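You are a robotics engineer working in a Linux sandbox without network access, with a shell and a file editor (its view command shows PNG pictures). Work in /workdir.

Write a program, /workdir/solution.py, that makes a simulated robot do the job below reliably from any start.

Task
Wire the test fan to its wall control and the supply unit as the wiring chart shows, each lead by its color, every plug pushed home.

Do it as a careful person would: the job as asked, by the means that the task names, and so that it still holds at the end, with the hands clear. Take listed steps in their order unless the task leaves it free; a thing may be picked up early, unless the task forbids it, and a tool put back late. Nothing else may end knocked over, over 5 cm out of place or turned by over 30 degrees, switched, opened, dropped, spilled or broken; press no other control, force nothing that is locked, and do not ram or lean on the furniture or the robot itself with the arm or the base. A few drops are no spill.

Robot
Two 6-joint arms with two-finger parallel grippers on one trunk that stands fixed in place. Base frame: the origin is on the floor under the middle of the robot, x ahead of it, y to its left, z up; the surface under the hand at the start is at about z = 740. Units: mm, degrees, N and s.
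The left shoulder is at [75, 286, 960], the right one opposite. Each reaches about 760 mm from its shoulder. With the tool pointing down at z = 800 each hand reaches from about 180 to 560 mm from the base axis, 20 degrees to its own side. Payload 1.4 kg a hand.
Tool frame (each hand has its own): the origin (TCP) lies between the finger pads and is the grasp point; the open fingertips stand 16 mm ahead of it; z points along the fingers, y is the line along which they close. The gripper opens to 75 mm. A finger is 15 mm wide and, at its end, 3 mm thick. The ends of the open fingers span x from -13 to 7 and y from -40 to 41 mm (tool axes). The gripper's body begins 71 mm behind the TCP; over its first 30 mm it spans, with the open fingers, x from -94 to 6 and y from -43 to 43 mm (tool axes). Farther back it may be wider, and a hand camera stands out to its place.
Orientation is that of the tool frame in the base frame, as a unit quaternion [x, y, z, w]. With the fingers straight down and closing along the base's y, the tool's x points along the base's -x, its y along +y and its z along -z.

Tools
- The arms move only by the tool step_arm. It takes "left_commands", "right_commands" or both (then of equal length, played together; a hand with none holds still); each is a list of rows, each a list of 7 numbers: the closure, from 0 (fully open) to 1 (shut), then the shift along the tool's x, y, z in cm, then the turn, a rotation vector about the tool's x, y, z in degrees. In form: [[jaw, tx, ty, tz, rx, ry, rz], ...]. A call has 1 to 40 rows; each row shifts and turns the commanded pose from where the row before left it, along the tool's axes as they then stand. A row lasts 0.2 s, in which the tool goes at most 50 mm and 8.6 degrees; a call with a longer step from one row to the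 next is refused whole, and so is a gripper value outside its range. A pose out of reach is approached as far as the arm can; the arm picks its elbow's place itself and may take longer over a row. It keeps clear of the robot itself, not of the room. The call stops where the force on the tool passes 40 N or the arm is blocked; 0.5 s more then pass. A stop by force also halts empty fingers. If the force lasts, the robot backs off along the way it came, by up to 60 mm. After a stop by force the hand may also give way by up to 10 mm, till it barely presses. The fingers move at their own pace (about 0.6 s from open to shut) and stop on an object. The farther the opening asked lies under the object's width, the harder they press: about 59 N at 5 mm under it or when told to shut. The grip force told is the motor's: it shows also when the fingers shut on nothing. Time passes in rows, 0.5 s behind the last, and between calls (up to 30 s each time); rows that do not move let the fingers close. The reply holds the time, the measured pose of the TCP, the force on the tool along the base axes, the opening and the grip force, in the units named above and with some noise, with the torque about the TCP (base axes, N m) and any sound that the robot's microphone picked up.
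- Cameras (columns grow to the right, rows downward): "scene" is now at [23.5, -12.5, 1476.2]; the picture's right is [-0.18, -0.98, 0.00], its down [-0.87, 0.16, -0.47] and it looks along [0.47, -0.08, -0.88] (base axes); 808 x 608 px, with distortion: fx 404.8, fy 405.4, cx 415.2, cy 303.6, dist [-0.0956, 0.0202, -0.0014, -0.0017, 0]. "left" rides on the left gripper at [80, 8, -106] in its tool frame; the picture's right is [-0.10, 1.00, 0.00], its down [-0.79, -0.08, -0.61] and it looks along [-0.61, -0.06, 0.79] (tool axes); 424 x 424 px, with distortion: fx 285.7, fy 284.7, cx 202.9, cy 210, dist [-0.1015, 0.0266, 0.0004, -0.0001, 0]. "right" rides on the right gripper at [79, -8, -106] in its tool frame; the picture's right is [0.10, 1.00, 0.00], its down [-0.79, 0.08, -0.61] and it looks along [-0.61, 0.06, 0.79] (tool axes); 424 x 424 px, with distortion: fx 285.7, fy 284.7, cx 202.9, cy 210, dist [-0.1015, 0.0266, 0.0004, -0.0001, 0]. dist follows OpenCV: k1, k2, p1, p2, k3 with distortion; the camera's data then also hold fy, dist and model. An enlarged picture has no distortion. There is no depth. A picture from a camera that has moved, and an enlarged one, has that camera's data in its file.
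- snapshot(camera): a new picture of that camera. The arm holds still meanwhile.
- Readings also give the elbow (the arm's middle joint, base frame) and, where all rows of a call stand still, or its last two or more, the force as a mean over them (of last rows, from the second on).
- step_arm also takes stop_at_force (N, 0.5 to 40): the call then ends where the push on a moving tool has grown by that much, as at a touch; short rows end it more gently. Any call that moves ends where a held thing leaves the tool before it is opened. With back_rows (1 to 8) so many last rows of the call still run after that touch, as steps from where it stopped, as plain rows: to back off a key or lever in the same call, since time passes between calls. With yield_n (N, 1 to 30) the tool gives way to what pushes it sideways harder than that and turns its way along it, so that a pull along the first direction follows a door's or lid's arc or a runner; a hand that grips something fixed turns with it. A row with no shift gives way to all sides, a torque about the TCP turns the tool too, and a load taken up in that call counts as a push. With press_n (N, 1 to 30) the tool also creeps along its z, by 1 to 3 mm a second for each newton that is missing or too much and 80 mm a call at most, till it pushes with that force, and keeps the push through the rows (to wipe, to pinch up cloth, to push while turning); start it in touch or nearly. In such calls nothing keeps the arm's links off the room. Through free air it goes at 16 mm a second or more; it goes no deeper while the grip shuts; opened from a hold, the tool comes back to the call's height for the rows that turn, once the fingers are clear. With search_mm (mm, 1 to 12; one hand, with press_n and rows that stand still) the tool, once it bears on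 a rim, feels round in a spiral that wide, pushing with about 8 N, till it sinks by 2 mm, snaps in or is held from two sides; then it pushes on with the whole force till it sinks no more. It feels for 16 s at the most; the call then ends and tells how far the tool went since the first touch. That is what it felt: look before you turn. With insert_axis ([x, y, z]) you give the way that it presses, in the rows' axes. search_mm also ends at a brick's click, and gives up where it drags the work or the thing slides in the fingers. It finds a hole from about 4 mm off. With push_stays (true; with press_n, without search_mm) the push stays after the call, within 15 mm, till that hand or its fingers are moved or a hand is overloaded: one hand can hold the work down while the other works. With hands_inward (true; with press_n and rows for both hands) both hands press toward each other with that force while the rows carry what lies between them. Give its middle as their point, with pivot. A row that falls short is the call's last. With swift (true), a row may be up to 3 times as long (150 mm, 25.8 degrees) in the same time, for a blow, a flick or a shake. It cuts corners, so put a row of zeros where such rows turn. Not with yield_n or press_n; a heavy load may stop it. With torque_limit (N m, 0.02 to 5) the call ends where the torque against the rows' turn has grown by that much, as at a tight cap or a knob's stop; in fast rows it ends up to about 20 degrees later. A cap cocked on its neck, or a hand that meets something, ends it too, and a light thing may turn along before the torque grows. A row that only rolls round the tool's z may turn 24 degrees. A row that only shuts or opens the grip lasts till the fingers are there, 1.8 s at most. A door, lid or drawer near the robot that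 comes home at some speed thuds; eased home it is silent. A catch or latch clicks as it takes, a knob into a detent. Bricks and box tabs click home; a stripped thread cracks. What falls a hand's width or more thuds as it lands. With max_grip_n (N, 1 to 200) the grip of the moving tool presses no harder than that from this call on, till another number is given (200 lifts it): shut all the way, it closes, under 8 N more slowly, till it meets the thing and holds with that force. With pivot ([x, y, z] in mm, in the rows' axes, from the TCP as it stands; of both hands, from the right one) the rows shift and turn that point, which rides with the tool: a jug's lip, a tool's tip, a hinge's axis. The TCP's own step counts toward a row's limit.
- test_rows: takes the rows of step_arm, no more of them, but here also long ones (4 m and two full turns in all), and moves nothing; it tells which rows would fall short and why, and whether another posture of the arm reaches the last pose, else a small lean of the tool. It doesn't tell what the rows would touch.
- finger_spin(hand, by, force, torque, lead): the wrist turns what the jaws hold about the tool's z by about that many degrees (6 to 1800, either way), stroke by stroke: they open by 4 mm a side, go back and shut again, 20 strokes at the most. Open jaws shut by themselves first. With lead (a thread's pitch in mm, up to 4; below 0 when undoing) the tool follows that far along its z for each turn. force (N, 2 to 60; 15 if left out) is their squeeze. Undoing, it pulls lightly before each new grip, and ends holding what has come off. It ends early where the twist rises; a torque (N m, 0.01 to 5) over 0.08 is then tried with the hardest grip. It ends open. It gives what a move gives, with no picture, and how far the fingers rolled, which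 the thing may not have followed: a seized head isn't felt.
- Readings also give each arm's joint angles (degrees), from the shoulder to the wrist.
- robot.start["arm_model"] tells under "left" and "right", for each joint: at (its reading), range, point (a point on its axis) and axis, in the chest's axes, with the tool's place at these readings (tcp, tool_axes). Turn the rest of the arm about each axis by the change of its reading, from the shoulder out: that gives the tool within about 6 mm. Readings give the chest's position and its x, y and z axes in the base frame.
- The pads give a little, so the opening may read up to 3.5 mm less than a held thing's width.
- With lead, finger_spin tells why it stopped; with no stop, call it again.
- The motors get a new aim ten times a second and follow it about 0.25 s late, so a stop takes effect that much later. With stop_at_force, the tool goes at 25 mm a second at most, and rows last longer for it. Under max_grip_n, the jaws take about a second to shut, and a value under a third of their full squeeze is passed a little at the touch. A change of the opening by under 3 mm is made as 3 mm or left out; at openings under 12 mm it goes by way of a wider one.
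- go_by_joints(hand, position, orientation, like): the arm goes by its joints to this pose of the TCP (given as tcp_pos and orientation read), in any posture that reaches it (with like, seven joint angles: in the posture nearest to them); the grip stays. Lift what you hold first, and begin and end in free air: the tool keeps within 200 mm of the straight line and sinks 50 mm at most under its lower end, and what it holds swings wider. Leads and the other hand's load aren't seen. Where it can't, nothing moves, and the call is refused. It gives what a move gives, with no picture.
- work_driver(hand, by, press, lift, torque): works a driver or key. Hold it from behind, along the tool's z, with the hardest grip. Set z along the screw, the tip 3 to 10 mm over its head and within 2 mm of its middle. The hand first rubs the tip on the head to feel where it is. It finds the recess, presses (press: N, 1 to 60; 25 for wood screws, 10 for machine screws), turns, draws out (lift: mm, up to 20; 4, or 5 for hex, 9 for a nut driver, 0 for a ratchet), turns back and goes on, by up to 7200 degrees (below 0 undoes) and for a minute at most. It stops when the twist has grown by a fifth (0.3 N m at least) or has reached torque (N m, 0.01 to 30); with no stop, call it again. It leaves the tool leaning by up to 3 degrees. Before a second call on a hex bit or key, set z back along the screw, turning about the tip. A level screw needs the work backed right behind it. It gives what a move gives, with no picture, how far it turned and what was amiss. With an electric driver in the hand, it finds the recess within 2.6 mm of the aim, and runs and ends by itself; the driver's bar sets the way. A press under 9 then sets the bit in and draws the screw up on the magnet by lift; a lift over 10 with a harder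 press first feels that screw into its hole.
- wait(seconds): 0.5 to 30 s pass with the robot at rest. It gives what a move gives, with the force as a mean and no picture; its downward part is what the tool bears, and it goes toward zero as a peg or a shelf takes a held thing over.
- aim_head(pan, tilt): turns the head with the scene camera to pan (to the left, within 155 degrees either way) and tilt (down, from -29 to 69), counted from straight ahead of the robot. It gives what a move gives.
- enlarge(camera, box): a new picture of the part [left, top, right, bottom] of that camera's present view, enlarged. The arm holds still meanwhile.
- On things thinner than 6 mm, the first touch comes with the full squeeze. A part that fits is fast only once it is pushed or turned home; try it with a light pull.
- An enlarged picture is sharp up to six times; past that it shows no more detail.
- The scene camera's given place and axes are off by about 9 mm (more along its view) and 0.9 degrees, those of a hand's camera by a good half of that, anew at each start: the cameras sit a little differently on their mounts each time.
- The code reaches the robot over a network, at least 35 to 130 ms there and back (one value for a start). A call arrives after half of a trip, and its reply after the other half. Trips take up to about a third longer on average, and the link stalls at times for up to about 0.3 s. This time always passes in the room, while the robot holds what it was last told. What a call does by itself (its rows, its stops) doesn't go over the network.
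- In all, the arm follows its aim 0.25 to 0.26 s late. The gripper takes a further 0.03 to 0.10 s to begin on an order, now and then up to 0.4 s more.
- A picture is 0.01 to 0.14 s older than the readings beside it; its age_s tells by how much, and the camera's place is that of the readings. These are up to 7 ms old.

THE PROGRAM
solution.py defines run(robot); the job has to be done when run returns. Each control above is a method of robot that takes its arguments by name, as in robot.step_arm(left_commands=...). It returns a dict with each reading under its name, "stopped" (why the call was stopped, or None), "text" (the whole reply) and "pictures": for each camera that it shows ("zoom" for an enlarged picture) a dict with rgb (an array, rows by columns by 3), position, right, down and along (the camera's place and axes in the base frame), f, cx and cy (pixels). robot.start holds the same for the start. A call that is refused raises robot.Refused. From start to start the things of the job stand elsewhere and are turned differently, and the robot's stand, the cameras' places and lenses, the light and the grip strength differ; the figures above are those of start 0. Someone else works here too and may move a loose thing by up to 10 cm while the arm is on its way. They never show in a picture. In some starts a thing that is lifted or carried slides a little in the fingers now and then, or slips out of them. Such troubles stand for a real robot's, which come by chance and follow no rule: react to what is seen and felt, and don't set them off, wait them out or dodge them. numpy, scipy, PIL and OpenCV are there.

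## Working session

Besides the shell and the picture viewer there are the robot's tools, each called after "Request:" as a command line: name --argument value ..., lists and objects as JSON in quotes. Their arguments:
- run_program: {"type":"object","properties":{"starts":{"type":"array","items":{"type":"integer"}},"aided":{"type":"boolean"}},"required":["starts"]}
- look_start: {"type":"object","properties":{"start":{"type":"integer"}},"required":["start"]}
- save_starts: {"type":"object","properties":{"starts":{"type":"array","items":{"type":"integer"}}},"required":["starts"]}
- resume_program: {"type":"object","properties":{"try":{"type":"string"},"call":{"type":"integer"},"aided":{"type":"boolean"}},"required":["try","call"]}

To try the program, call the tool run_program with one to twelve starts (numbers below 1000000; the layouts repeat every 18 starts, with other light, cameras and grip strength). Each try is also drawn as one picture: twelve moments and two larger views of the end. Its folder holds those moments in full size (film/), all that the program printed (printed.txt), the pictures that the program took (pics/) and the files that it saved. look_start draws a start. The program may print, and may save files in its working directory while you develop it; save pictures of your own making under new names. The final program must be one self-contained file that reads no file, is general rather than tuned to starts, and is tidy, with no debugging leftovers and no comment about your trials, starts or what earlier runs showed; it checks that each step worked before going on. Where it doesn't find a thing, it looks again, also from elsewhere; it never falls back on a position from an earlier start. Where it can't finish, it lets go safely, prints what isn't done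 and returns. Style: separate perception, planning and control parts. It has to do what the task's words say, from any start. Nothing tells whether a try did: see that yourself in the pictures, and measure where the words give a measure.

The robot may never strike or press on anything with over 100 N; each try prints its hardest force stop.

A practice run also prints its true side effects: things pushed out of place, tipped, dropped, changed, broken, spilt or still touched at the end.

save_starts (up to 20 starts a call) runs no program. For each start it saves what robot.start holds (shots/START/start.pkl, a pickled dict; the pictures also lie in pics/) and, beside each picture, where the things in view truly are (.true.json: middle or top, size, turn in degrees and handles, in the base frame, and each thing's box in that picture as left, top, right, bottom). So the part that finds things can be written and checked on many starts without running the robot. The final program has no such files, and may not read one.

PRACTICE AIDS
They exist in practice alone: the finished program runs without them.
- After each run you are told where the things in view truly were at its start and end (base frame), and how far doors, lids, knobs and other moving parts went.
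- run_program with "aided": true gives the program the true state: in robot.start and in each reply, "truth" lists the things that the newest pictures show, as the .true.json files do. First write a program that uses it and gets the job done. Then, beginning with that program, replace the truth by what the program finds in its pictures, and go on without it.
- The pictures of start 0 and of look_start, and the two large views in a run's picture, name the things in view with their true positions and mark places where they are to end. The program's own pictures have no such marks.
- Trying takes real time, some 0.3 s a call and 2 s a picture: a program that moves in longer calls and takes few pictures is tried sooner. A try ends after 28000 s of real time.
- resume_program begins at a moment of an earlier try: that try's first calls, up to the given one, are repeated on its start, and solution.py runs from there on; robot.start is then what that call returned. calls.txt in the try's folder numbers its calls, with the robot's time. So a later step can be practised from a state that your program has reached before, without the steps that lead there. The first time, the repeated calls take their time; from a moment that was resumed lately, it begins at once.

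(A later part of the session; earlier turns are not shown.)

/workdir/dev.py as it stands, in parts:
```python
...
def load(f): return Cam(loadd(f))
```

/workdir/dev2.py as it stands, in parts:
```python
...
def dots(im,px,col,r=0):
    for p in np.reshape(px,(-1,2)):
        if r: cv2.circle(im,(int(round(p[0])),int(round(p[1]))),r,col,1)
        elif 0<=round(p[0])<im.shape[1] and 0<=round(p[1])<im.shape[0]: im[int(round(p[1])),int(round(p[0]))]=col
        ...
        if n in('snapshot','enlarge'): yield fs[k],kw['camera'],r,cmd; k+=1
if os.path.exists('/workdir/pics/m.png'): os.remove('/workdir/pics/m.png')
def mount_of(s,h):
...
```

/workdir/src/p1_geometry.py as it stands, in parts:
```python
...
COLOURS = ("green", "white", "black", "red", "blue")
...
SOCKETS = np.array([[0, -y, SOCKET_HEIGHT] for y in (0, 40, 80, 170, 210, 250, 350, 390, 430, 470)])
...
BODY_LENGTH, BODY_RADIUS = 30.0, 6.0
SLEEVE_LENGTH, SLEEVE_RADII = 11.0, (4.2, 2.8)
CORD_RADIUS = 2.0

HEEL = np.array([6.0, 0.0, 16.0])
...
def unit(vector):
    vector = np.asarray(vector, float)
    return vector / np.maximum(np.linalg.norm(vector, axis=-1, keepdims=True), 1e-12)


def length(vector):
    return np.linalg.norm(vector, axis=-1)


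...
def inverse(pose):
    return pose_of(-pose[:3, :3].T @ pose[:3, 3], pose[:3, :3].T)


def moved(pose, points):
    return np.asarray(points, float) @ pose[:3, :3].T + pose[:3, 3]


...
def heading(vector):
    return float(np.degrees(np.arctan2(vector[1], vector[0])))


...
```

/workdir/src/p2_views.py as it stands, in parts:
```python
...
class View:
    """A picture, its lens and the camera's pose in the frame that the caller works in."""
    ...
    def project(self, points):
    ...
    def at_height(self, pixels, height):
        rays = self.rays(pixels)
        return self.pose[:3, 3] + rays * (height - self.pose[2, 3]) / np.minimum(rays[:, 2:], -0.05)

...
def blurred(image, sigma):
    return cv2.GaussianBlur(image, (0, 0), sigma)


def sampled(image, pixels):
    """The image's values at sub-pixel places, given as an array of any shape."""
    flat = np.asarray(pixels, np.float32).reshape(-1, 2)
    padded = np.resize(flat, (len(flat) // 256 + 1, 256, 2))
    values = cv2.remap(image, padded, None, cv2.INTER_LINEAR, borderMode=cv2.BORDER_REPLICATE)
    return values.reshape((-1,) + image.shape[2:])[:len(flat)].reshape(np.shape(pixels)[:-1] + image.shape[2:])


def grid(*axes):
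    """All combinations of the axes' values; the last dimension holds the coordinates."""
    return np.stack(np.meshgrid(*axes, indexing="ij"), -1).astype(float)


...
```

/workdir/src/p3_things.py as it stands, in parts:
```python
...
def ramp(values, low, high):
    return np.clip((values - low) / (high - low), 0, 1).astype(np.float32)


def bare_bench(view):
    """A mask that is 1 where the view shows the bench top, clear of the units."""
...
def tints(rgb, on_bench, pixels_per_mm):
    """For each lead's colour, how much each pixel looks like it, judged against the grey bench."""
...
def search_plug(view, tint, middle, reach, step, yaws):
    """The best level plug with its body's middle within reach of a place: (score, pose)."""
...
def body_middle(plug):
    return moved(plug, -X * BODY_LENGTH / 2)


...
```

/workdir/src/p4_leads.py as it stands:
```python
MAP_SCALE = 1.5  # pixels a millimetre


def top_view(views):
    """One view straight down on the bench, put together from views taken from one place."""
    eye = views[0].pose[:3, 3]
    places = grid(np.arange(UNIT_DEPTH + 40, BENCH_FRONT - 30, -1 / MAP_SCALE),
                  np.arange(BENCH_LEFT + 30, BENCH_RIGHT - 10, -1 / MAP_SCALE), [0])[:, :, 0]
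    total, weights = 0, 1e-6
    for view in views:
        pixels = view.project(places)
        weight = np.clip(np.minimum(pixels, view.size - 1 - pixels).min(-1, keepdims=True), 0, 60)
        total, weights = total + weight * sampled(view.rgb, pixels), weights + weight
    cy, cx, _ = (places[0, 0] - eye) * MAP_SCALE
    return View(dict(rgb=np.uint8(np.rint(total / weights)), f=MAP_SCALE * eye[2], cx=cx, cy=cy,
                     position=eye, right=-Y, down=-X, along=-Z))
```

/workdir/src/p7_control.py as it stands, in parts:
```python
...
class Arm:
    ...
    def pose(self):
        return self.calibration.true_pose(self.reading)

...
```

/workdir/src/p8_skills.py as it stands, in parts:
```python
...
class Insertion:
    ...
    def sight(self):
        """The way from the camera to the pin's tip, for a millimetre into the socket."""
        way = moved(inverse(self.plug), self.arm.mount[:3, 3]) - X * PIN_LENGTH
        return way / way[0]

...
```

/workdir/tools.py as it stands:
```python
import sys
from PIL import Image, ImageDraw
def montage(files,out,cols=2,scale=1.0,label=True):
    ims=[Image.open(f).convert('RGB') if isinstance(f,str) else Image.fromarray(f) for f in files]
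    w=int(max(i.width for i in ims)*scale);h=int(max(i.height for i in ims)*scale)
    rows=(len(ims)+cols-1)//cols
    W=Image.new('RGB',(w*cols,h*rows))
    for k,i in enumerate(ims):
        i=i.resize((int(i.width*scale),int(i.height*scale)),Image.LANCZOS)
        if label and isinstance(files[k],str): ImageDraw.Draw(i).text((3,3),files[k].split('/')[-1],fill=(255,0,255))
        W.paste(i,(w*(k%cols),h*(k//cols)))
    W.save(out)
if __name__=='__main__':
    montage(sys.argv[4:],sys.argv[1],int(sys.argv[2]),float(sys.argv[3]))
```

Request:
run_program --starts '[18,19,20,21,22,24,27,29,30,31,33,34]' --aided true

```text
start 18: the program ran to its end; ended at 7 s after 9 calls; force stops 0; side effects: none; picture: runs/013_start18/film.png
truly, at the start (base frame, mm): green test lead middle [273.0, -79.0, 742.0]; green lead plug middle [279.0, 252.0, 746.0], turned -179.0 degrees; green lead plug middle [270.0, -410.0, 746.0], turned -176.0 degrees; white test lead middle [352.0, -181.0, 742.0]; white lead plug middle [319.0, 108.0, 746.0], turned -6.0 degrees; white lead plug middle [390.0, -470.0, 746.0], turned -171.0 degrees; red test lead middle [342.0, -12.0, 743.0]; red lead plug middle [344.0, 226.0, 746.0], turned 2.0 degrees; red lead plug middle [280.0, -238.0, 746.0], turned 149.0 degrees; black test lead middle [402.0, -228.0, 743.0]; black lead plug middle [395.0, -28.0, 746.0], turned -16.0 degrees; black lead plug middle [426.0, -427.0, 746.0], turned -1.0 degrees; blue test lead middle [412.0, -52.0, 744.0]; blue lead plug middle [434.0, 142.0, 746.0], turned -174.0 degrees; blue lead plug middle [311.0, -217.0, 746.0], turned -29.0 degrees; wiring chart middle [698.0, -150.0, 873.0], turned -89.0 degrees
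truly, at the end (base frame, mm): green test lead middle [273.0, -79.0, 742.0]; green lead plug middle [279.0, 252.0, 746.0], turned -179.0 degrees; green lead plug middle [270.0, -410.0, 746.0], turned -176.0 degrees; white test lead middle [352.0, -181.0, 742.0]; white lead plug middle [319.0, 108.0, 746.0], turned -6.0 degrees; white lead plug middle [390.0, -470.0, 746.0], turned -171.0 degrees; red test lead middle [342.0, -12.0, 743.0]; red lead plug middle [344.0, 226.0, 746.0], turned 2.0 degrees; red lead plug middle [280.0, -238.0, 746.0], turned 149.0 degrees; black test lead middle [402.0, -228.0, 743.0]; black lead plug middle [395.0, -28.0, 746.0], turned -16.0 degrees; black lead plug middle [426.0, -427.0, 746.0], turned -1.0 degrees; blue test lead middle [412.0, -52.0, 744.0]; blue lead plug middle [434.0, 142.0, 746.0], turned -174.0 degrees; blue lead plug middle [311.0, -217.0, 746.0], turned -29.0 degrees

start 19: the program ran to its end; ended at 7 s after 9 calls; force stops 0; side effects: none; picture: runs/013_start19/film.png
truly, at the start (base frame, mm): green test lead middle [292.0, -128.0, 742.0]; green lead plug middle [264.0, 202.0, 746.0], turned -173.0 degrees; green lead plug middle [320.0, -458.0, 746.0], turned -170.0 degrees; white test lead middle [338.0, -72.0, 742.0]; white lead plug middle [314.0, 218.0, 746.0], turned -24.0 degrees; white lead plug middle [365.0, -362.0, 746.0], turned -168.0 degrees; red test lead middle [361.0, 69.0, 743.0]; red lead plug middle [449.0, 284.0, 746.0], turned 175.0 degrees; red lead plug middle [194.0, -78.0, 717.0], turned 9.0 degrees; black test lead middle [366.0, -203.0, 746.0]; black lead plug middle [256.0, -35.0, 752.0], turned -175.0 degrees; black lead plug middle [480.0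, -369.0, 746.0], turned 34.0 degrees; blue test lead middle [435.0, -24.0, 744.0]; blue lead plug middle [365.0, 163.0, 746.0], turned -159.0 degrees; blue lead plug middle [463.0, -221.0, 746.0], turned 1.0 degrees; wiring chart middle [672.0, -12.0, 873.0], turned -91.0 degrees
truly, at the end (base frame, mm): green test lead middle [292.0, -128.0, 742.0]; green lead plug middle [264.0, 202.0, 746.0], turned -173.0 degrees; green lead plug middle [320.0, -458.0, 746.0], turned -170.0 degrees; white test lead middle [338.0, -72.0, 742.0]; white lead plug middle [314.0, 218.0, 746.0], turned -24.0 degrees; white lead plug middle [365.0, -362.0, 746.0], turned -168.0 degrees; red test lead middle [361.0, 69.0, 743.0]; red lead plug middle [449.0, 284.0, 746.0], turned 175.0 degrees; red lead plug middle [194.0, -78.0, 717.0], turned 9.0 degrees; black test lead middle [366.0, -203.0, 746.0]; black lead plug middle [256.0, -35.0, 752.0], turned -175.0 degrees; black lead plug middle [480.0, -369.0, 746.0], turned 34.0 degrees; blue test lead middle [435.0, -24.0, 744.0]; blue lead plug middle [365.0, 163.0, 746.0], turned -159.0 degrees; blue lead plug middle [463.0, -221.0, 746.0], turned 1.0 degrees

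start 20: the program ran to its end; ended at 8 s after 9 calls; force stops 0; side effects: none; picture: runs/013_start20/film.png
truly, at the start (base frame, mm): green test lead middle [284.0, -27.0, 742.0]; green lead plug middle [266.0, 303.0, 746.0], turned -175.0 degrees; green lead plug middle [302.0, -358.0, 746.0], turned -174.0 degrees; white test lead middle [345.0, -13.0, 742.0]; white lead plug middle [323.0, 277.0, 746.0], turned -160.0 degrees; white lead plug middle [368.0, -303.0, 746.0], turned -172.0 degrees; red test lead middle [427.0, 133.0, 743.0]; red lead plug middle [388.0, 371.0, 746.0], turned 4.0 degrees; red lead plug middle [467.0, -104.0, 746.0], turned -160.0 degrees; black test lead middle [383.0, -7.0, 743.0]; black lead plug middle [400.0, 194.0, 746.0], turned -10.0 degrees; black lead plug middle [367.0, -207.0, 746.0], turned -10.0 degrees; blue test lead middle [479.0, 186.0, 743.0]; blue lead plug middle [479.0, 387.0, 746.0], turned -172.0 degrees; blue lead plug middle [478.0, -15.0, 746.0], turned -6.0 degrees; wiring chart middle [686.0, -16.0, 873.0], turned -86.0 degrees
truly, at the end (base frame, mm): green test lead middle [284.0, -27.0, 742.0]; green lead plug middle [266.0, 303.0, 746.0], turned -175.0 degrees; green lead plug middle [302.0, -358.0, 746.0], turned -174.0 degrees; white test lead middle [345.0, -13.0, 742.0]; white lead plug middle [323.0, 277.0, 746.0], turned -160.0 degrees; white lead plug middle [368.0, -303.0, 746.0], turned -172.0 degrees; red test lead middle [427.0, 133.0, 743.0]; red lead plug middle [388.0, 371.0, 746.0], turned 4.0 degrees; red lead plug middle [467.0, -104.0, 746.0], turned -160.0 degrees; black test lead middle [383.0, -7.0, 743.0]; black lead plug middle [400.0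, 194.0, 746.0], turned -10.0 degrees; black lead plug middle [367.0, -207.0, 746.0], turned -10.0 degrees; blue test lead middle [479.0, 186.0, 743.0]; blue lead plug middle [479.0, 387.0, 746.0], turned -172.0 degrees; blue lead plug middle [478.0, -15.0, 746.0], turned -6.0 degrees

start 21: the program ran to its end; ended at 8 s after 9 calls; force stops 0; side effects: none; picture: runs/013_start21/film.png
truly, at the start (base frame, mm): green test lead middle [324.0, 12.0, 742.0]; green lead plug middle [264.0, 333.0, 746.0], turned -171.0 degrees; green lead plug middle [388.0, -309.0, 746.0], turned -167.0 degrees; white test lead middle [317.0, 52.0, 743.0]; white lead plug middle [318.0, 342.0, 746.0], turned -180.0 degrees; white lead plug middle [303.0, -238.0, 746.0], turned -2.0 degrees; red test lead middle [358.0, 78.0, 743.0]; red lead plug middle [354.0, 316.0, 746.0], turned 179.0 degrees; red lead plug middle [335.0, -159.0, 746.0], turned -7.0 degrees; black test lead middle [427.0, -25.0, 743.0]; black lead plug middle [388.0, 172.0, 746.0], turned 6.0 degrees; black lead plug middle [467.0, -222.0, 746.0], turned 5.0 degrees; blue test lead middle [457.0, 81.0, 743.0]; blue lead plug middle [427.0, 279.0, 746.0], turned -164.0 degrees; blue lead plug middle [486.0, -118.0, 746.0], turned 2.0 degrees; wiring chart middle [680.0, 141.0, 873.0], turned -96.0 degrees
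truly, at the end (base frame, mm): green test lead middle [324.0, 12.0, 742.0]; green lead plug middle [264.0, 333.0, 746.0], turned -171.0 degrees; green lead plug middle [388.0, -309.0, 746.0], turned -167.0 degrees; white test lead middle [317.0, 52.0, 743.0]; white lead plug middle [318.0, 342.0, 746.0], turned -180.0 degrees; white lead plug middle [303.0, -238.0, 746.0], turned -2.0 degrees; red test lead middle [358.0, 78.0, 743.0]; red lead plug middle [354.0, 316.0, 746.0], turned 179.0 degrees; red lead plug middle [335.0, -159.0, 746.0], turned -7.0 degrees; black test lead middle [427.0, -25.0, 743.0]; black lead plug middle [388.0, 172.0, 746.0], turned 6.0 degrees; black lead plug middle [467.0, -222.0, 746.0], turned 5.0 degrees; blue test lead middle [457.0, 81.0, 743.0]; blue lead plug middle [427.0, 279.0, 746.0], turned -164.0 degrees; blue lead plug middle [486.0, -118.0, 746.0], turned 2.0 degrees

start 22: the program ran to its end; ended at 7 s after 9 calls; force stops 0; side effects: none; picture: runs/013_start22/film.png
truly, at the start (base frame, mm): green test lead middle [376.0, -298.0, 742.0]; green lead plug middle [623.0, -77.0, 746.0], turned -49.0 degrees; white test lead middle [457.0, -198.0, 744.0]; white lead plug middle [684.0, -18.0, 746.0], turned 127.0 degrees; white lead plug middle [218.0, -361.0, 746.0], turned -53.0 degrees; red test lead middle [358.0, -235.0, 745.0]; red lead plug middle [545.0, -87.0, 746.0], turned -61.0 degrees; red lead plug middle [206.0, -419.0, 746.0], turned 143.0 degrees; black test lead middle [360.0, -379.0, 743.0]; black lead plug middle [537.0, -288.0, 746.0], turned -67.0 degrees; black lead plug middle [201.0, -499.0, 746.0], turned 126.0 degrees; blue test lead middle [501.0, -285.0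, 743.0]; blue lead plug middle [643.0, -145.0, 746.0], turned 143.0 degrees; blue lead plug middle [369.0, -434.0, 746.0], turned -147.0 degrees
truly, at the end (base frame, mm): green test lead middle [376.0, -298.0, 742.0]; green lead plug middle [623.0, -77.0, 746.0], turned -49.0 degrees; green lead plug middle [131.0, -520.0, 746.0], turned 133.0 degrees; white test lead middle [457.0, -198.0, 744.0]; white lead plug middle [684.0, -18.0, 746.0], turned 127.0 degrees; white lead plug middle [218.0, -361.0, 746.0], turned -53.0 degrees; red test lead middle [358.0, -235.0, 745.0]; red lead plug middle [545.0, -87.0, 746.0], turned -61.0 degrees; red lead plug middle [206.0, -419.0, 746.0], turned 143.0 degrees; black test lead middle [360.0, -379.0, 743.0]; black lead plug middle [537.0, -288.0, 746.0], turned -67.0 degrees; black lead plug middle [201.0, -499.0, 746.0], turned 126.0 degrees; blue test lead middle [501.0, -285.0, 743.0]; blue lead plug middle [643.0, -145.0, 746.0], turned 143.0 degrees; blue lead plug middle [369.0, -434.0, 746.0], turned -147.0 degrees

start 24: the program ran to its end; ended at 7 s after 9 calls; force stops 0; side effects: none; picture: runs/013_start24/film.png
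truly, at the start (base frame, mm): green test lead middle [328.0, -42.0, 742.0]; green lead plug middle [283.0, 286.0, 746.0], turned -170.0 degrees; green lead plug middle [372.0, -370.0, 746.0], turned -169.0 degrees; white test lead middle [420.0, 36.0, 743.0]; white lead plug middle [389.0, 321.0, 746.0], turned 1.0 degrees; white lead plug middle [476.0, -247.0, 746.0], turned -179.0 degrees; red test lead middle [382.0, 18.0, 744.0]; red lead plug middle [354.0, 250.0, 746.0], turned -1.0 degrees; red lead plug middle [484.0, -193.0, 747.0], turned -174.0 degrees; black test lead middle [449.0, -26.0, 743.0]; black lead plug middle [479.0, 171.0, 746.0], turned -3.0 degrees; black lead plug middle [415.0, -221.0, 746.0], turned -7.0 degrees; blue test lead middle [433.0, 183.0, 745.0]; blue lead plug middle [471.0, 379.0, 746.0], turned 174.0 degrees; blue lead plug middle [352.0, 1.0, 746.0], turned -26.0 degrees; wiring chart middle [686.0, 5.0, 873.0], turned -86.0 degrees
truly, at the end (base frame, mm): green test lead middle [328.0, -42.0, 742.0]; green lead plug middle [283.0, 286.0, 746.0], turned -170.0 degrees; green lead plug middle [372.0, -370.0, 746.0], turned -169.0 degrees; white test lead middle [420.0, 36.0, 743.0]; white lead plug middle [389.0, 321.0, 746.0], turned 1.0 degrees; white lead plug middle [476.0, -247.0, 746.0], turned -179.0 degrees; red test lead middle [382.0, 18.0, 744.0]; red lead plug middle [354.0, 250.0, 746.0], turned -1.0 degrees; red lead plug middle [484.0, -193.0, 747.0], turned -174.0 degrees; black test lead middle [449.0, -26.0, 743.0]; black lead plug middle [479.0, 171.0, 746.0], turned -3.0 degrees; black lead plug middle [415.0, -221.0, 746.0], turned -7.0 degrees; blue test lead middle [433.0, 183.0, 745.0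]; blue lead plug middle [471.0, 379.0, 746.0], turned 174.0 degrees; blue lead plug middle [352.0, 1.0, 746.0], turned -26.0 degrees

start 27: the program ran to its end; ended at 7 s after 9 calls; force stops 0; side effects: none; picture: runs/013_start27/film.png
truly, at the start (base frame, mm): green test lead middle [371.0, -153.0, 743.0]; green lead plug middle [438.0, 160.0, 746.0], turned 7.0 degrees; green lead plug middle [330.0, -475.0, 746.0], turned -179.0 degrees; white test lead middle [389.0, -99.0, 742.0]; white lead plug middle [371.0, 190.0, 746.0], turned -163.0 degrees; white lead plug middle [409.0, -388.0, 746.0], turned -174.0 degrees; red test lead middle [511.0, 16.0, 743.0]; red lead plug middle [475.0, 254.0, 746.0], turned 6.0 degrees; red lead plug middle [536.0, -224.0, 746.0], turned -173.0 degrees; black test lead middle [494.0, -220.0, 743.0]; black lead plug middle [449.0, -24.0, 746.0], turned -163.0 degrees; black lead plug middle [539.0, -416.0, 746.0], turned 9.0 degrees; blue test lead middle [487.0, -154.0, 746.0]; blue lead plug middle [384.0, 8.0, 747.0], turned -139.0 degrees; blue lead plug middle [513.0, -347.0, 746.0], turned 6.0 degrees
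truly, at the end (base frame, mm): green test lead middle [371.0, -153.0, 743.0]; green lead plug middle [438.0, 160.0, 746.0], turned 7.0 degrees; green lead plug middle [330.0, -475.0, 746.0], turned -179.0 degrees; white test lead middle [389.0, -99.0, 742.0]; white lead plug middle [371.0, 190.0, 746.0], turned -163.0 degrees; white lead plug middle [409.0, -388.0, 746.0], turned -174.0 degrees; red test lead middle [511.0, 16.0, 743.0]; red lead plug middle [475.0, 254.0, 746.0], turned 6.0 degrees; red lead plug middle [536.0, -224.0, 746.0], turned -173.0 degrees; black test lead middle [494.0, -220.0, 743.0]; black lead plug middle [449.0, -24.0, 746.0], turned -163.0 degrees; black lead plug middle [539.0, -416.0, 746.0], turned 9.0 degrees; blue test lead middle [487.0, -154.0, 746.0]; blue lead plug middle [384.0, 8.0, 747.0], turned -139.0 degrees; blue lead plug middle [513.0, -347.0, 746.0], turned 6.0 degrees

start 29: the program ran to its end; ended at 8 s after 9 calls; force stops 0; side effects: none; picture: runs/013_start29/film.png
truly, at the start (base frame, mm): green test lead middle [425.0, 55.0, 743.0]; green lead plug middle [429.0, 382.0, 746.0], turned -3.0 degrees; green lead plug middle [415.0, -270.0, 746.0], turned 172.0 degrees; white test lead middle [362.0, 37.0, 742.0]; white lead plug middle [359.0, 328.0, 746.0], turned -158.0 degrees; white lead plug middle [366.0, -254.0, 746.0], turned -177.0 degrees; red test lead middle [424.0, 56.0, 743.0]; red lead plug middle [444.0, 293.0, 746.0], turned -6.0 degrees; red lead plug middle [399.0, -180.0, 746.0], turned 0.0 degrees; black test lead middle [486.0, -7.0, 745.0]; black lead plug middle [453.0, 192.0, 746.0], turned 10.0 degrees; blue test lead middle [502.0, 0.0, 745.0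]; blue lead plug middle [490.0, 198.0, 746.0], turned 13.0 degrees
truly, at the end (base frame, mm): green test lead middle [425.0, 55.0, 743.0]; green lead plug middle [429.0, 382.0, 746.0], turned -3.0 degrees; green lead plug middle [415.0, -270.0, 746.0], turned 172.0 degrees; white test lead middle [362.0, 37.0, 742.0]; white lead plug middle [359.0, 328.0, 746.0], turned -158.0 degrees; white lead plug middle [366.0, -254.0, 746.0], turned -177.0 degrees; red test lead middle [424.0, 56.0, 743.0]; red lead plug middle [444.0, 293.0, 746.0], turned -6.0 degrees; red lead plug middle [399.0, -180.0, 746.0], turned 0.0 degrees; black test lead middle [486.0, -7.0, 745.0]; black lead plug middle [453.0, 192.0, 746.0], turned 10.0 degrees; black lead plug middle [518.0, -204.0, 746.0], turned -170.0 degrees; blue test lead middle [502.0, 0.0, 745.0]; blue lead plug middle [490.0, 198.0, 746.0], turned 13.0 degrees; blue lead plug middle [490.0, -200.0, 747.0], turned 165.0 degrees

start 30: the program ran to its end; ended at 7 s after 9 calls; force stops 0; side effects: none; picture: runs/013_start30/film.png
truly, at the start (base frame, mm): green test lead middle [278.0, -57.0, 742.0]; green lead plug middle [283.0, 274.0, 746.0], turned -179.0 degrees; green lead plug middle [273.0, -388.0, 746.0], turned -178.0 degrees; white test lead middle [312.0, 57.0, 742.0]; white lead plug middle [331.0, 347.0, 746.0], turned -165.0 degrees; white lead plug middle [293.0, -234.0, 746.0], turned 179.0 degrees; red test lead middle [381.0, 102.0, 743.0]; red lead plug middle [411.0, 341.0, 746.0], turned -11.0 degrees; red lead plug middle [352.0, -138.0, 746.0], turned 179.0 degrees; black test lead middle [472.0, 54.0, 743.0]; black lead plug middle [478.0, 255.0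, 746.0], turned -7.0 degrees; black lead plug middle [466.0, -147.0, 746.0], turned -7.0 degrees; blue test lead middle [428.0, -27.0, 743.0]; blue lead plug middle [412.0, 174.0, 746.0], turned -168.0 degrees; blue lead plug middle [443.0, -227.0, 746.0], turned -1.0 degrees; wiring chart middle [692.0, -16.0, 873.0], turned -80.0 degrees
truly, at the end (base frame, mm): green test lead middle [278.0, -57.0, 742.0]; green lead plug middle [283.0, 274.0, 746.0], turned -179.0 degrees; green lead plug middle [273.0, -388.0, 746.0], turned -178.0 degrees; white test lead middle [312.0, 57.0, 742.0]; white lead plug middle [331.0, 347.0, 746.0], turned -165.0 degrees; white lead plug middle [293.0, -234.0, 746.0], turned 179.0 degrees; red test lead middle [381.0, 102.0, 743.0]; red lead plug middle [411.0, 341.0, 746.0], turned -11.0 degrees; red lead plug middle [352.0, -138.0, 746.0], turned 179.0 degrees; black test lead middle [472.0, 54.0, 743.0]; black lead plug middle [478.0, 255.0, 746.0], turned -7.0 degrees; black lead plug middle [466.0, -147.0, 746.0], turned -7.0 degrees; blue test lead middle [428.0, -27.0, 743.0]; blue lead plug middle [412.0, 174.0, 746.0], turned -168.0 degrees; blue lead plug middle [443.0, -227.0, 746.0], turned -1.0 degrees

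start 31: the program ran to its end; ended at 7 s after 9 calls; force stops 0; side effects: none; picture: runs/013_start31/film.png
truly, at the start (base frame, mm): green test lead middle [258.0, 56.0, 742.0]; green lead plug middle [258.0, 387.0, 746.0], turned -179.0 degrees; green lead plug middle [258.0, -275.0, 746.0], turned -168.0 degrees; white test lead middle [332.0, 98.0, 744.0]; white lead plug middle [332.0, 380.0, 746.0], turned -8.0 degrees; white lead plug middle [468.0, -111.0, 747.0], turned -119.0 degrees; red test lead middle [372.0, 197.0, 743.0]; red lead plug middle [395.0, 437.0, 746.0], turned -6.0 degrees; red lead plug middle [355.0, -43.0, 746.0], turned 180.0 degrees; black test lead middle [369.0, -17.0, 743.0]; black lead plug middle [388.0, 184.0, 746.0], turned -14.0 degrees; black lead plug middle [348.0, -217.0, 746.0], turned -23.0 degrees; blue test lead middle [451.0, 61.0, 743.0]; blue lead plug middle [463.0, 262.0, 746.0], turned 178.0 degrees; blue lead plug middle [440.0, -140.0, 746.0], turned -2.0 degrees; wiring chart middle [699.0, 112.0, 873.0], turned -100.0 degrees
truly, at the end (base frame, mm): green test lead middle [258.0, 56.0, 742.0]; green lead plug middle [258.0, 387.0, 746.0], turned -179.0 degrees; green lead plug middle [258.0, -275.0, 746.0], turned -168.0 degrees; white test lead middle [332.0, 98.0, 744.0]; white lead plug middle [332.0, 380.0, 746.0], turned -8.0 degrees; white lead plug middle [468.0, -111.0, 747.0], turned -119.0 degrees; red test lead middle [372.0, 197.0, 743.0]; red lead plug middle [395.0, 437.0, 746.0], turned -6.0 degrees; red lead plug middle [355.0, -43.0, 746.0], turned 180.0 degrees; black test lead middle [369.0, -17.0, 743.0]; black lead plug middle [388.0, 184.0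, 746.0], turned -14.0 degrees; black lead plug middle [348.0, -217.0, 746.0], turned -23.0 degrees; blue test lead middle [451.0, 61.0, 743.0]; blue lead plug middle [463.0, 262.0, 746.0], turned 178.0 degrees; blue lead plug middle [440.0, -140.0, 746.0], turned -2.0 degrees

start 33: the program ran to its end; ended at 7 s after 9 calls; force stops 0; side effects: none; picture: runs/013_start33/film.png
truly, at the start (base frame, mm): green test lead middle [338.0, -42.0, 742.0]; green lead plug middle [400.0, 282.0, 746.0], turned 170.0 degrees; green lead plug middle [274.0, -366.0, 746.0], turned 176.0 degrees; white test lead middle [308.0, 6.0, 743.0]; white lead plug middle [353.0, 290.0, 746.0], turned 178.0 degrees; white lead plug middle [326.0, -270.0, 746.0], turned 40.0 degrees; red test lead middle [418.0, -37.0, 745.0]; red lead plug middle [333.0, 184.0, 747.0], turned -149.0 degrees; red lead plug middle [461.0, -274.0, 746.0], turned 10.0 degrees; black test lead middle [393.0, -92.0, 743.0]; black lead plug middle [374.0, 108.0, 746.0], turned 4.0 degrees; black lead plug middle [415.0, -292.0, 746.0], turned -174.0 degrees; blue test lead middle [477.0, 104.0, 743.0]; blue lead plug middle [508.0, 302.0, 746.0], turned -163.0 degrees; blue lead plug middle [453.0, -96.0, 746.0], turned -128.0 degrees; wiring chart middle [677.0, -83.0, 873.0], turned -83.0 degrees
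truly, at the end (base frame, mm): green test lead middle [338.0, -42.0, 742.0]; green lead plug middle [400.0, 282.0, 746.0], turned 170.0 degrees; green lead plug middle [274.0, -366.0, 746.0], turned 176.0 degrees; white test lead middle [308.0, 6.0, 743.0]; white lead plug middle [353.0, 290.0, 746.0], turned 178.0 degrees; white lead plug middle [326.0, -270.0, 746.0], turned 40.0 degrees; red test lead middle [418.0, -37.0, 745.0]; red lead plug middle [333.0, 184.0, 747.0], turned -149.0 degrees; red lead plug middle [461.0, -274.0, 746.0], turned 10.0 degrees; black test lead middle [393.0, -92.0, 743.0]; black lead plug middle [374.0, 108.0, 746.0], turned 4.0 degrees; black lead plug middle [415.0, -292.0, 746.0], turned -174.0 degrees; blue test lead middle [477.0, 104.0, 743.0]; blue lead plug middle [508.0, 302.0, 746.0], turned -163.0 degrees; blue lead plug middle [453.0, -96.0, 746.0], turned -128.0 degrees

start 34: the program ran to its end; ended at 7 s after 9 calls; force stops 0; side effects: none; picture: runs/013_start34/film.png
truly, at the start (base frame, mm): green test lead middle [355.0, 8.0, 742.0]; green lead plug middle [310.0, 336.0, 746.0], turned -170.0 degrees; green lead plug middle [400.0, -320.0, 746.0], turned -169.0 degrees; white test lead middle [396.0, -45.0, 742.0]; white lead plug middle [355.0, 243.0, 746.0], turned -151.0 degrees; white lead plug middle [438.0, -333.0, 746.0], turned -169.0 degrees; red test lead middle [446.0, -21.0, 743.0]; red lead plug middle [400.0, 215.0, 746.0], turned 6.0 degrees; red lead plug middle [493.0, -258.0, 746.0], turned -158.0 degrees; black test lead middle [494.0, -88.0, 743.0]; black lead plug middle [433.0, 104.0, 746.0], turned 10.0 degrees; black lead plug middle [555.0,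 -279.0, 746.0], turned 15.0 degrees; blue test lead middle [499.0, 161.0, 743.0]; blue lead plug middle [480.0, 360.0, 746.0], turned -156.0 degrees; blue lead plug middle [574.0, -17.0, 749.0], turned -66.0 degrees
truly, at the end (base frame, mm): green test lead middle [355.0, 8.0, 742.0]; green lead plug middle [310.0, 336.0, 746.0], turned -170.0 degrees; green lead plug middle [400.0, -320.0, 746.0], turned -169.0 degrees; white test lead middle [396.0, -45.0, 742.0]; white lead plug middle [355.0, 243.0, 746.0], turned -151.0 degrees; white lead plug middle [438.0, -333.0, 746.0], turned -169.0 degrees; red test lead middle [446.0, -21.0, 743.0]; red lead plug middle [400.0, 215.0, 746.0], turned 6.0 degrees; red lead plug middle [493.0, -258.0, 746.0], turned -158.0 degrees; black test lead middle [494.0, -88.0, 743.0]; black lead plug middle [433.0, 104.0, 746.0], turned 10.0 degrees; black lead plug middle [555.0, -279.0, 746.0], turned 15.0 degrees; blue test lead middle [499.0, 161.0, 743.0]; blue lead plug middle [480.0, 360.0, 746.0], turned -156.0 degrees; blue lead plug middle [574.0, -17.0, 749.0], turned -66.0 degrees
```

```bash
cd /workdir && for d in runs/013_*; do echo -n "${d#runs/013_} "; grep -v '^ *$' $d/printed.txt | tr '\n' ' '; echo; done; cat > /tmp/a.py <<'EOF'
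exec(open('/workdir/dev2.py').read())
ims=[]
for d in sorted(glob.glob('/workdir/runs/013_*')):
    S=pickle.load(open(d+'/survey.pkl','rb')); v=top_view([View(p,S['pose']) for p in S['pics']])
    im=v.rgb.copy(); cv2.putText(im,str(int(d[-2:])-18),(10,50),0,1.6,(255,0,255),3); ims.append(im)
montage(ims,'/workdir/pics/m.png',2,.55)
EOF
python3 /tmp/a.py
```

```text
start18 right True left True guess [526. 132. 740.] True [511.33 129.38 759.36] [ 0.21 -0.68 -0.69] 
start19 right True left True guess [506. 192. 740.] True [490.51 185.48 762.24] [ 0.4  -0.54 -0.38] 
start20 right True left True guess [514. 296. 740.] True [504.47 289.36 749.64] [-0.37 -0.6   0.15] 
start21 right True left True guess [510. 296. 740.] True [502.69 291.58 749.4 ] [ 0.59 -0.84  0.23] 
start22 right True left False guess [ 669.65 -174.94  740.  ] True [ 665.45 -174.06  741.83] [  0.37  -0.08 -44.18] 
start24 right True left True guess [518. 288. 740.] True [513.94 284.36 744.11] [ 0.31 -0.4   0.03] 
start27 right True left True guess [546. 140. 740.] True [546.66 138.47 737.92] [-0.94 -0.47  1.  ] 
start29 right True left True guess [538. 288. 740.] True [541.05 291.94 734.46] [0.27 0.51 0.46] 
start30 right True left True guess [502. 228. 740.] True [510.29 232.77 728.11] [-0.02 -0.15 -0.18] 
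start31 right True left True guess [490. 268. 740.] True [492.73 266.62 734.42] [-0.66  0.08 -0.54] 
start33 right True left True guess [494. 184. 740.] True [506.49 187.01 721.71] [-0.44 -0.22  1.17] 
start34 right True left True guess [530. 280. 740.] True [528.53 277.73 741.22] [-1.26  0.36  1.05] 
```

View /workdir/pics/m.png

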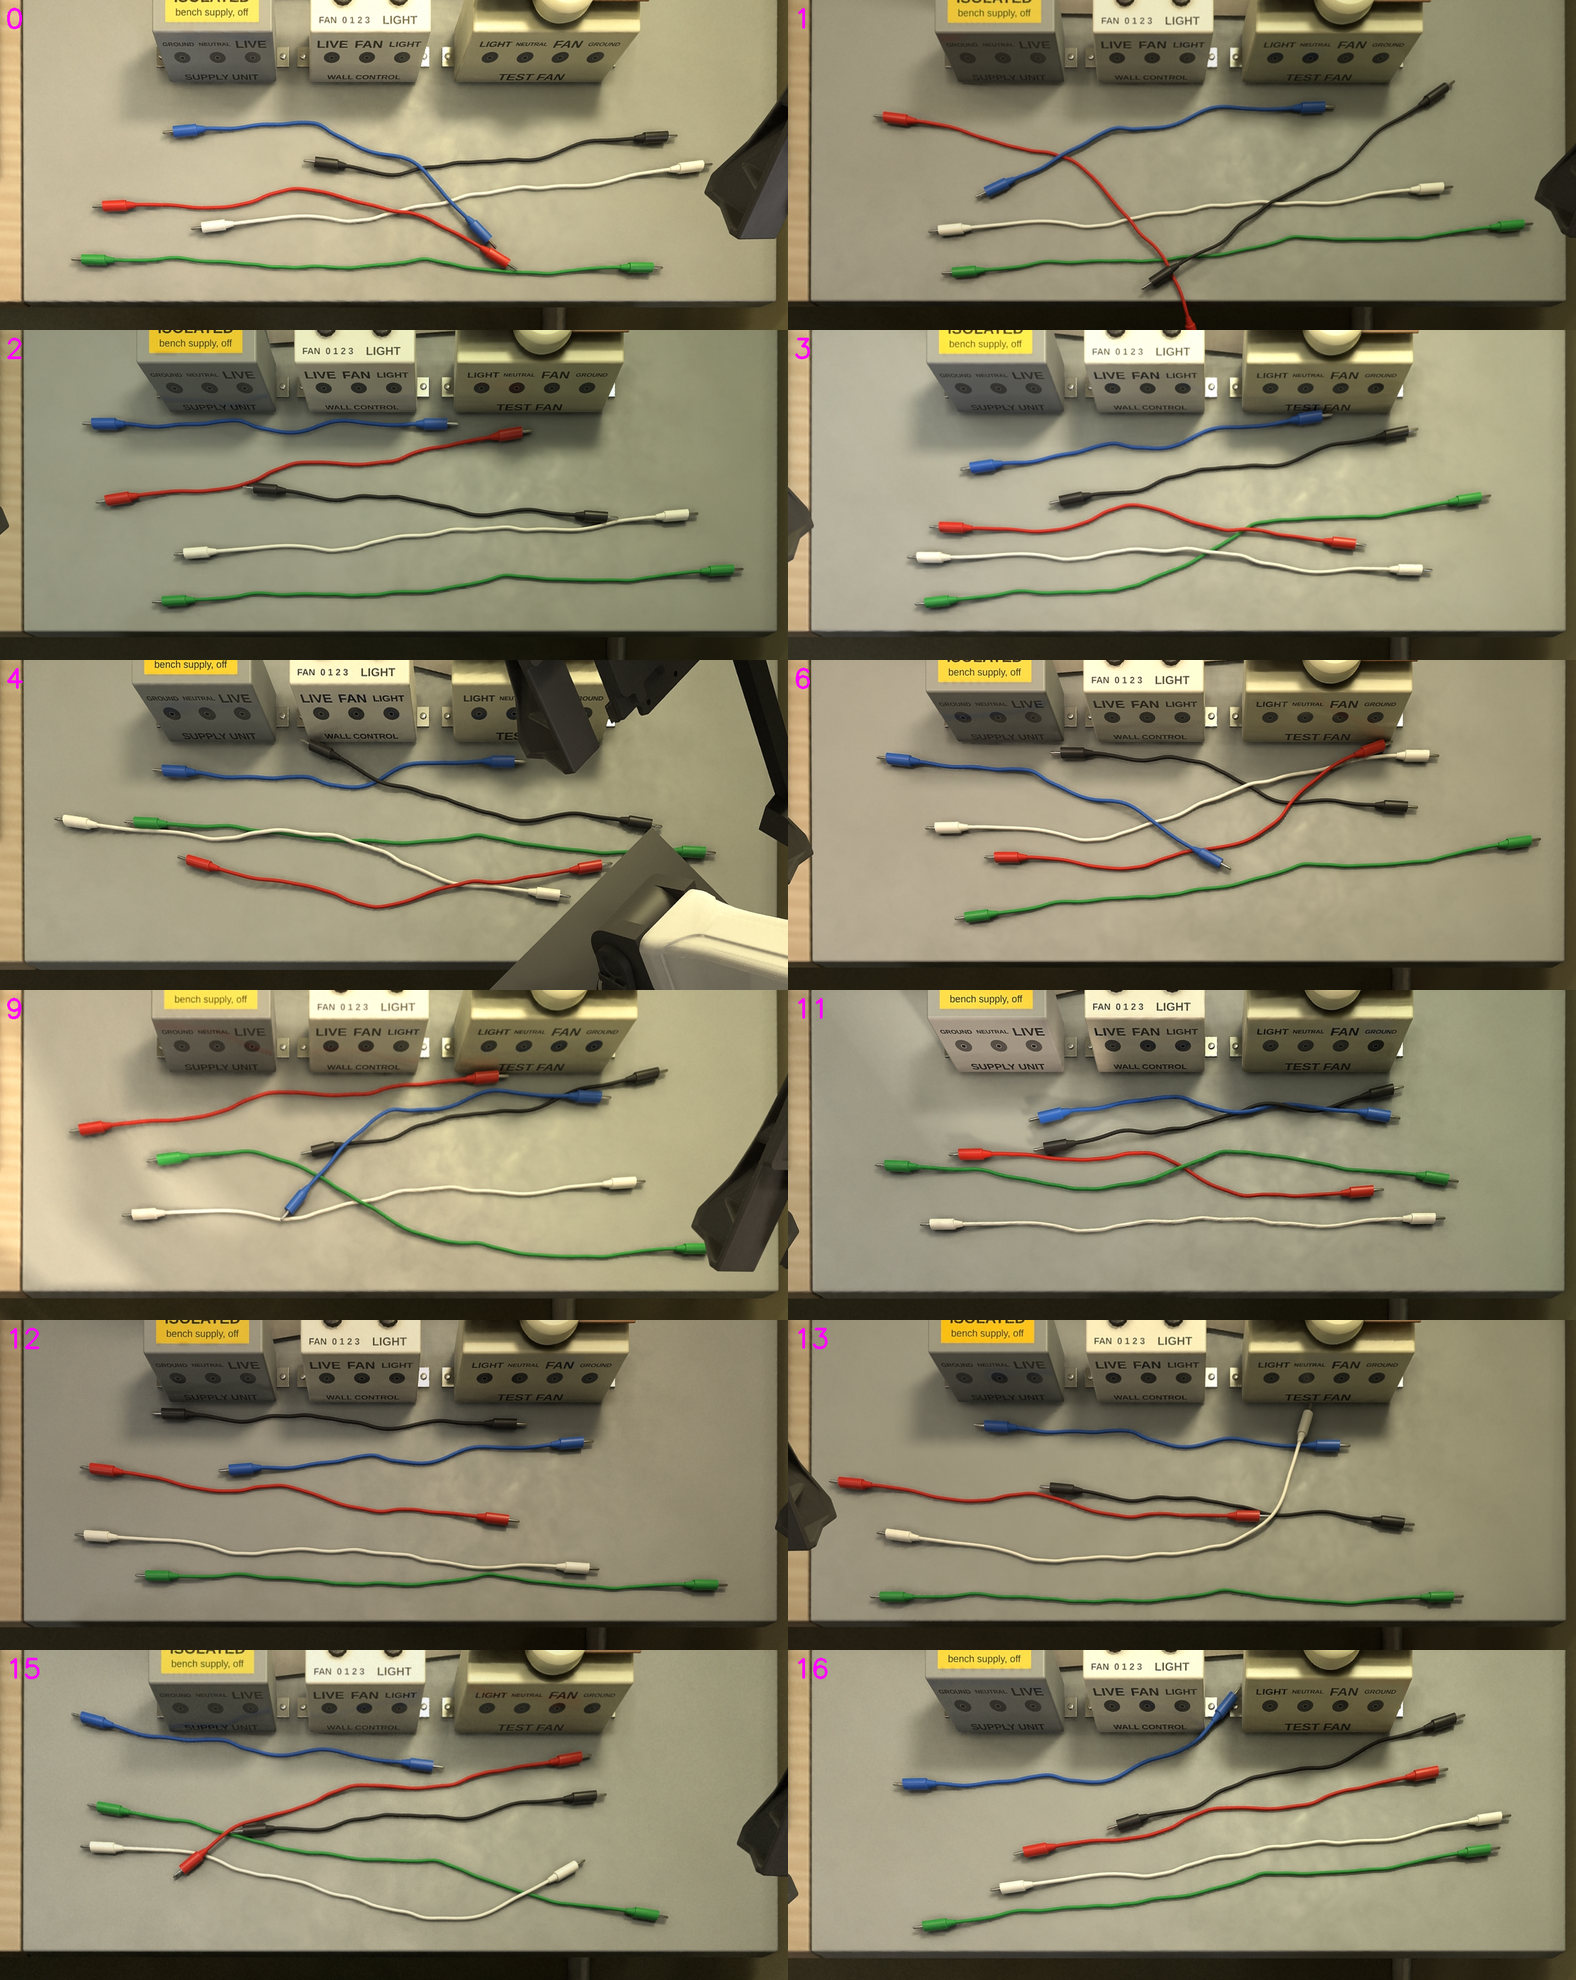

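```bash
cd /workdir
cat >> src/p4_leads.py <<'EOF'
@dataclass
class End:
    """A loose end of a lead: its cord from this end on, and its plug unless that is out of sight."""
    colour: str
    cord: np.ndarray
    plug: np.ndarray = None


def arc_lengths(path):
    return np.r_[0, np.cumsum(length(np.diff(path, axis=0)))]


def evened(path):
    """A smooth path along a ragged one, with its points CORD_STEP apart."""
    path = ndimage.gaussian_filter1d(path, 3, axis=0, mode="nearest")
    arcs = arc_lengths(path)
    return np.column_stack([np.interp(np.arange(0, arcs[-1] + 1e-6, CORD_STEP), arcs, axis) for axis in path.T])


class LeadFinder:
    """Finds the plugs and the cord of one lead in a top view, by the lead's tint."""
    CELL = 2.0

    def __init__(self, view, colour, tint, bare):
        self.view, self.colour, self.tint = view, colour, tint * bare
        pixels = grid(*(np.arange(0, size, self.CELL * MAP_SCALE) for size in view.size))
        self.places = view.at_height(pixels, CORD_RADIUS)
        cover = sampled(blurred(self.tint, 1.2 * MAP_SCALE), pixels).ravel()
        self.gaps = ramp(cover, 0.6, 0.15) * (0.3 + 0.7 * sampled(bare, pixels).ravel())
        toll = 0.02 + 0.06 * (1 - cover) + self.gaps
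        cells = np.arange(len(toll)).reshape(pixels.shape[:2])
        pairs = [(cells[1:], cells[:-1]), (cells[:, 1:], cells[:, :-1]),
                 (cells[1:, 1:], cells[:-1, :-1]), (cells[1:, :-1], cells[:-1, 1:])]
        first, second = (np.concatenate([part.ravel() for part in side]) for side in zip(*pairs))
        weights = (toll[first] + toll[second]) / 2 * length(self.places[first] - self.places[second])
        self.graph = sparse.csr_matrix((weights, (first, second)), shape=(len(toll),) * 2)

    def plugs(self, count):
        """The best plugs of this colour that lie on the bench, so many at the most."""
        thickness, found = blurred(self.tint, 4 * MAP_SCALE), []
        for _ in range(10):
            _, most, _, pixel = cv2.minMaxLoc(thickness)
            if most > 0.35:
                cv2.circle(thickness, pixel, int(16 * MAP_SCALE), 0, -1)
                middle = self.view.at_height(pixel, BODY_RADIUS)[0]
                _, plug = search_plug(self.view, self.tint, middle, 10, 2, np.arange(0, 360, 10))
                yaws = heading(plug[:3, 0]) + np.r_[-8:9:2, 172:189:2]
                found.append(search_plug(self.view, self.tint, body_middle(plug), 4, 0.8, yaws))
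        plugs = []
        for score, plug in sorted(found, key=lambda pair: -pair[0]):
            if score > 0.55 and all(length(body_middle(plug) - body_middle(other)) > 25 for other in plugs):
                plugs.append(plug)
        return plugs[:count]

    def cord(self, start, goal=None):
        """The cord from a place to the goal or, with none, as far as it shows."""
        first = length(self.places - start).argmin()
        tolls, before = dijkstra(self.graph, directed=False, indices=first, return_predecessors=True)
        before[first] = first
        if goal is None:
            arcs, jump = length(self.places - self.places[before]), before
            for _ in range(11):
                arcs, jump = arcs + arcs[jump], jump[jump]
            cells = [np.argmax(arcs - 4 * tolls)]
        else:
            cells = [length(self.places - goal).argmin()]
        while cells[-1] != first:
            cells.append(before[cells[-1]])
        return evened(self.places[cells[::-1]])

    def loose_ends(self, sockets):
        """The lead's loose ends, when its other ends sit in these sockets."""
        plugs = self.plugs(2 - len(sockets))
        tails = [moved(plug, PLUG_TAIL) for plug in plugs]
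        tails += [self.view.at_height(self.view.project(SOCKETS[socket] + PLUG_TAIL), 0)[0] for socket in sockets]
        cord = self.cord(*tails or [self.cord(self.places[self.gaps.argmin()])[-1]])
        ends = [End(self.colour, part, plug) for part, plug in zip((cord, cord[::-1]), plugs)]
        return ends + [End(self.colour, part) for part in (cord[::-1], cord)[:2 - len(tails)] if len(cord) > 12]


EOF
python3 - <<'EOF'
p='/workdir/src/p1_geometry.py'; s=open(p).read()
s=s.replace("CORD_RADIUS = 2.0\n","PLUG_TAIL = -X * (BODY_LENGTH + SLEEVE_LENGTH)\nCORD_RADIUS, CORD_STEP = 2.0, 4.0\n")
open(p,'w').write(s)
EOF
cat >> dev2.py <<'EOF'
COL=dict(green=(0,255,0),white=(255,0,255),black=(255,255,0),red=(0,255,255),blue=(255,128,0))
def draw_ends(v,ends,im=None):
    im=v.rgb.copy() if im is None else im
    for e in ends:
        dots(im,v.project(e.cord[:len(e.cord)//2+1:2] if sum(x.colour==e.colour for x in ends)==2 else e.cord[::2]),COL[e.colour],1)
        if e.plug is not None: a,b=np.int32(v.project(moved(e.plug,[(-30,0,0),(14,0,0)]))); cv2.arrowedLine(im,tuple(a),tuple(b),COL[e.colour],2,tipLength=.3)
        else: dots(im,v.project(e.cord[0]),COL[e.colour],14)
    return im
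EOF
cat > /tmp/a.py <<'EOF'
exec(open('/workdir/dev2.py').read())
ims=[]; out={}
for d in sorted(glob.glob('/workdir/runs/013_*')):
    S=pickle.load(open(d+'/survey.pkl','rb')); t=time.time(); v=top_view([View(p,S['pose']) for p in S['pics']])
    if d.endswith('22'): print([moved(inverse(S['base']),v.at_height([(655/.55,(830-660)/.55),(490/.55,(990-660)/.55),(720/.55,(900-660)/.55)],h)) for h in(150,180)])
    bare=bare_bench(v); T=tints(v.rgb,bare>.5,MAP_SCALE); ends=[]
    for c in COLOURS: ends+=LeadFinder(v,c,T[c],bare).loose_ends([])
    errs=[]
    for e in ends:
        if e.plug is None: print('missing',e.colour); continue
        c=moved(inverse(S['base'])@e.plug,-X*13.5); tt=[np.array(x['centre']) for x in S['truth'] if x['name']==e.colour+' lead plug']
        errs.append(min((c-x for x in tt),key=length))
    errs=np.array(errs); print(d[-2:],'%.1fs'%(time.time()-t),np.median(errs,0),length(errs-np.median(errs,0)).round(0),unit(moved(inverse(S['base']),(-120,-235,0))-View(S['pics'][0]).pose[:3,3]))
    ims.append(draw_ends(v,ends))
montage([ims[i] for i in(0,1,4,6,9,11)],'/workdir/pics/m.png',2,.55)
EOF
python3 /tmp/a.py
```

```text
18 1.7s [11.21 -4.64 16.81] [4. 7. 6. 1. 3. 2. 5. 3. 4. 2.] [ 0.45 -0.12 -0.89]
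19 1.6s [-7.1   0.58 19.64] [  3.   4.   5.   3.   3. 147.   4.  60.   2.   3.] [ 0.44 -0.05 -0.9 ]
20 1.6s [ 8.59  3.77 10.11] [  3.   3.   3. 294.   3.   1.   2.   3.   3.   2.] [ 0.44  0.07 -0.89]
21 1.7s [7.36 5.54 6.55] [  5.   1.   2. 133.   5.   4.   4.   2.   2.   3.] [ 0.44  0.06 -0.9 ]
[array([[ 160.9 , -409.21,  888.7 ],
       [ 161.15, -187.06,  889.9 ],
       [  68.59, -407.11,  888.37]]), array([[ 153.81, -390.14,  918.78],
       [ 154.04, -179.28,  919.91],
       [  66.19, -388.15,  918.47]])]
22 1.7s [ 7.22  5.66 -0.94] [  5.   6. 124.   9. 176.   4.   4.   5.   4.   5.] [ 0.45 -0.26 -0.85]
24 1.7s [18.09 -0.44  2.09] [  3.   1.   3. 128. 230.   6.   3.   3.   3.   1.] [ 0.45  0.07 -0.89]
27 1.7s [4.59 2.16 2.79] [  7.   8.   8. 281. 156.   6.  10.   3.   6.   6.] [ 0.48 -0.1  -0.87]
29 1.9s [-2.46  5.13 -5.35] [  3.   3.   2. 170.   4.   6.   4.   2.   3.   4.] [ 0.47  0.05 -0.88]
30 1.7s [ 13.68  -1.76 -12.11] [  2.   1.   3. 185.   5.   0.   1.   4.   1.   3.] [ 0.44 -0.   -0.9 ]
31 1.9s [ -4.74 -17.6   -3.15] [5. 5. 3. 7. 9. 1. 5. 2. 3. 3.] [ 0.43  0.02 -0.9 ]
33 1.7s [ 13.67  -0.19 -17.22] [9. 5. 8. 3. 2. 6. 4. 6. 7. 4.] [ 0.44 -0.05 -0.9 ]
34 1.8s [-13.52 -10.75   4.65] [ 13.   5.   1. 167.  11.   4.  11.   3.   7.   6.] [ 0.46  0.05 -0.88]
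```

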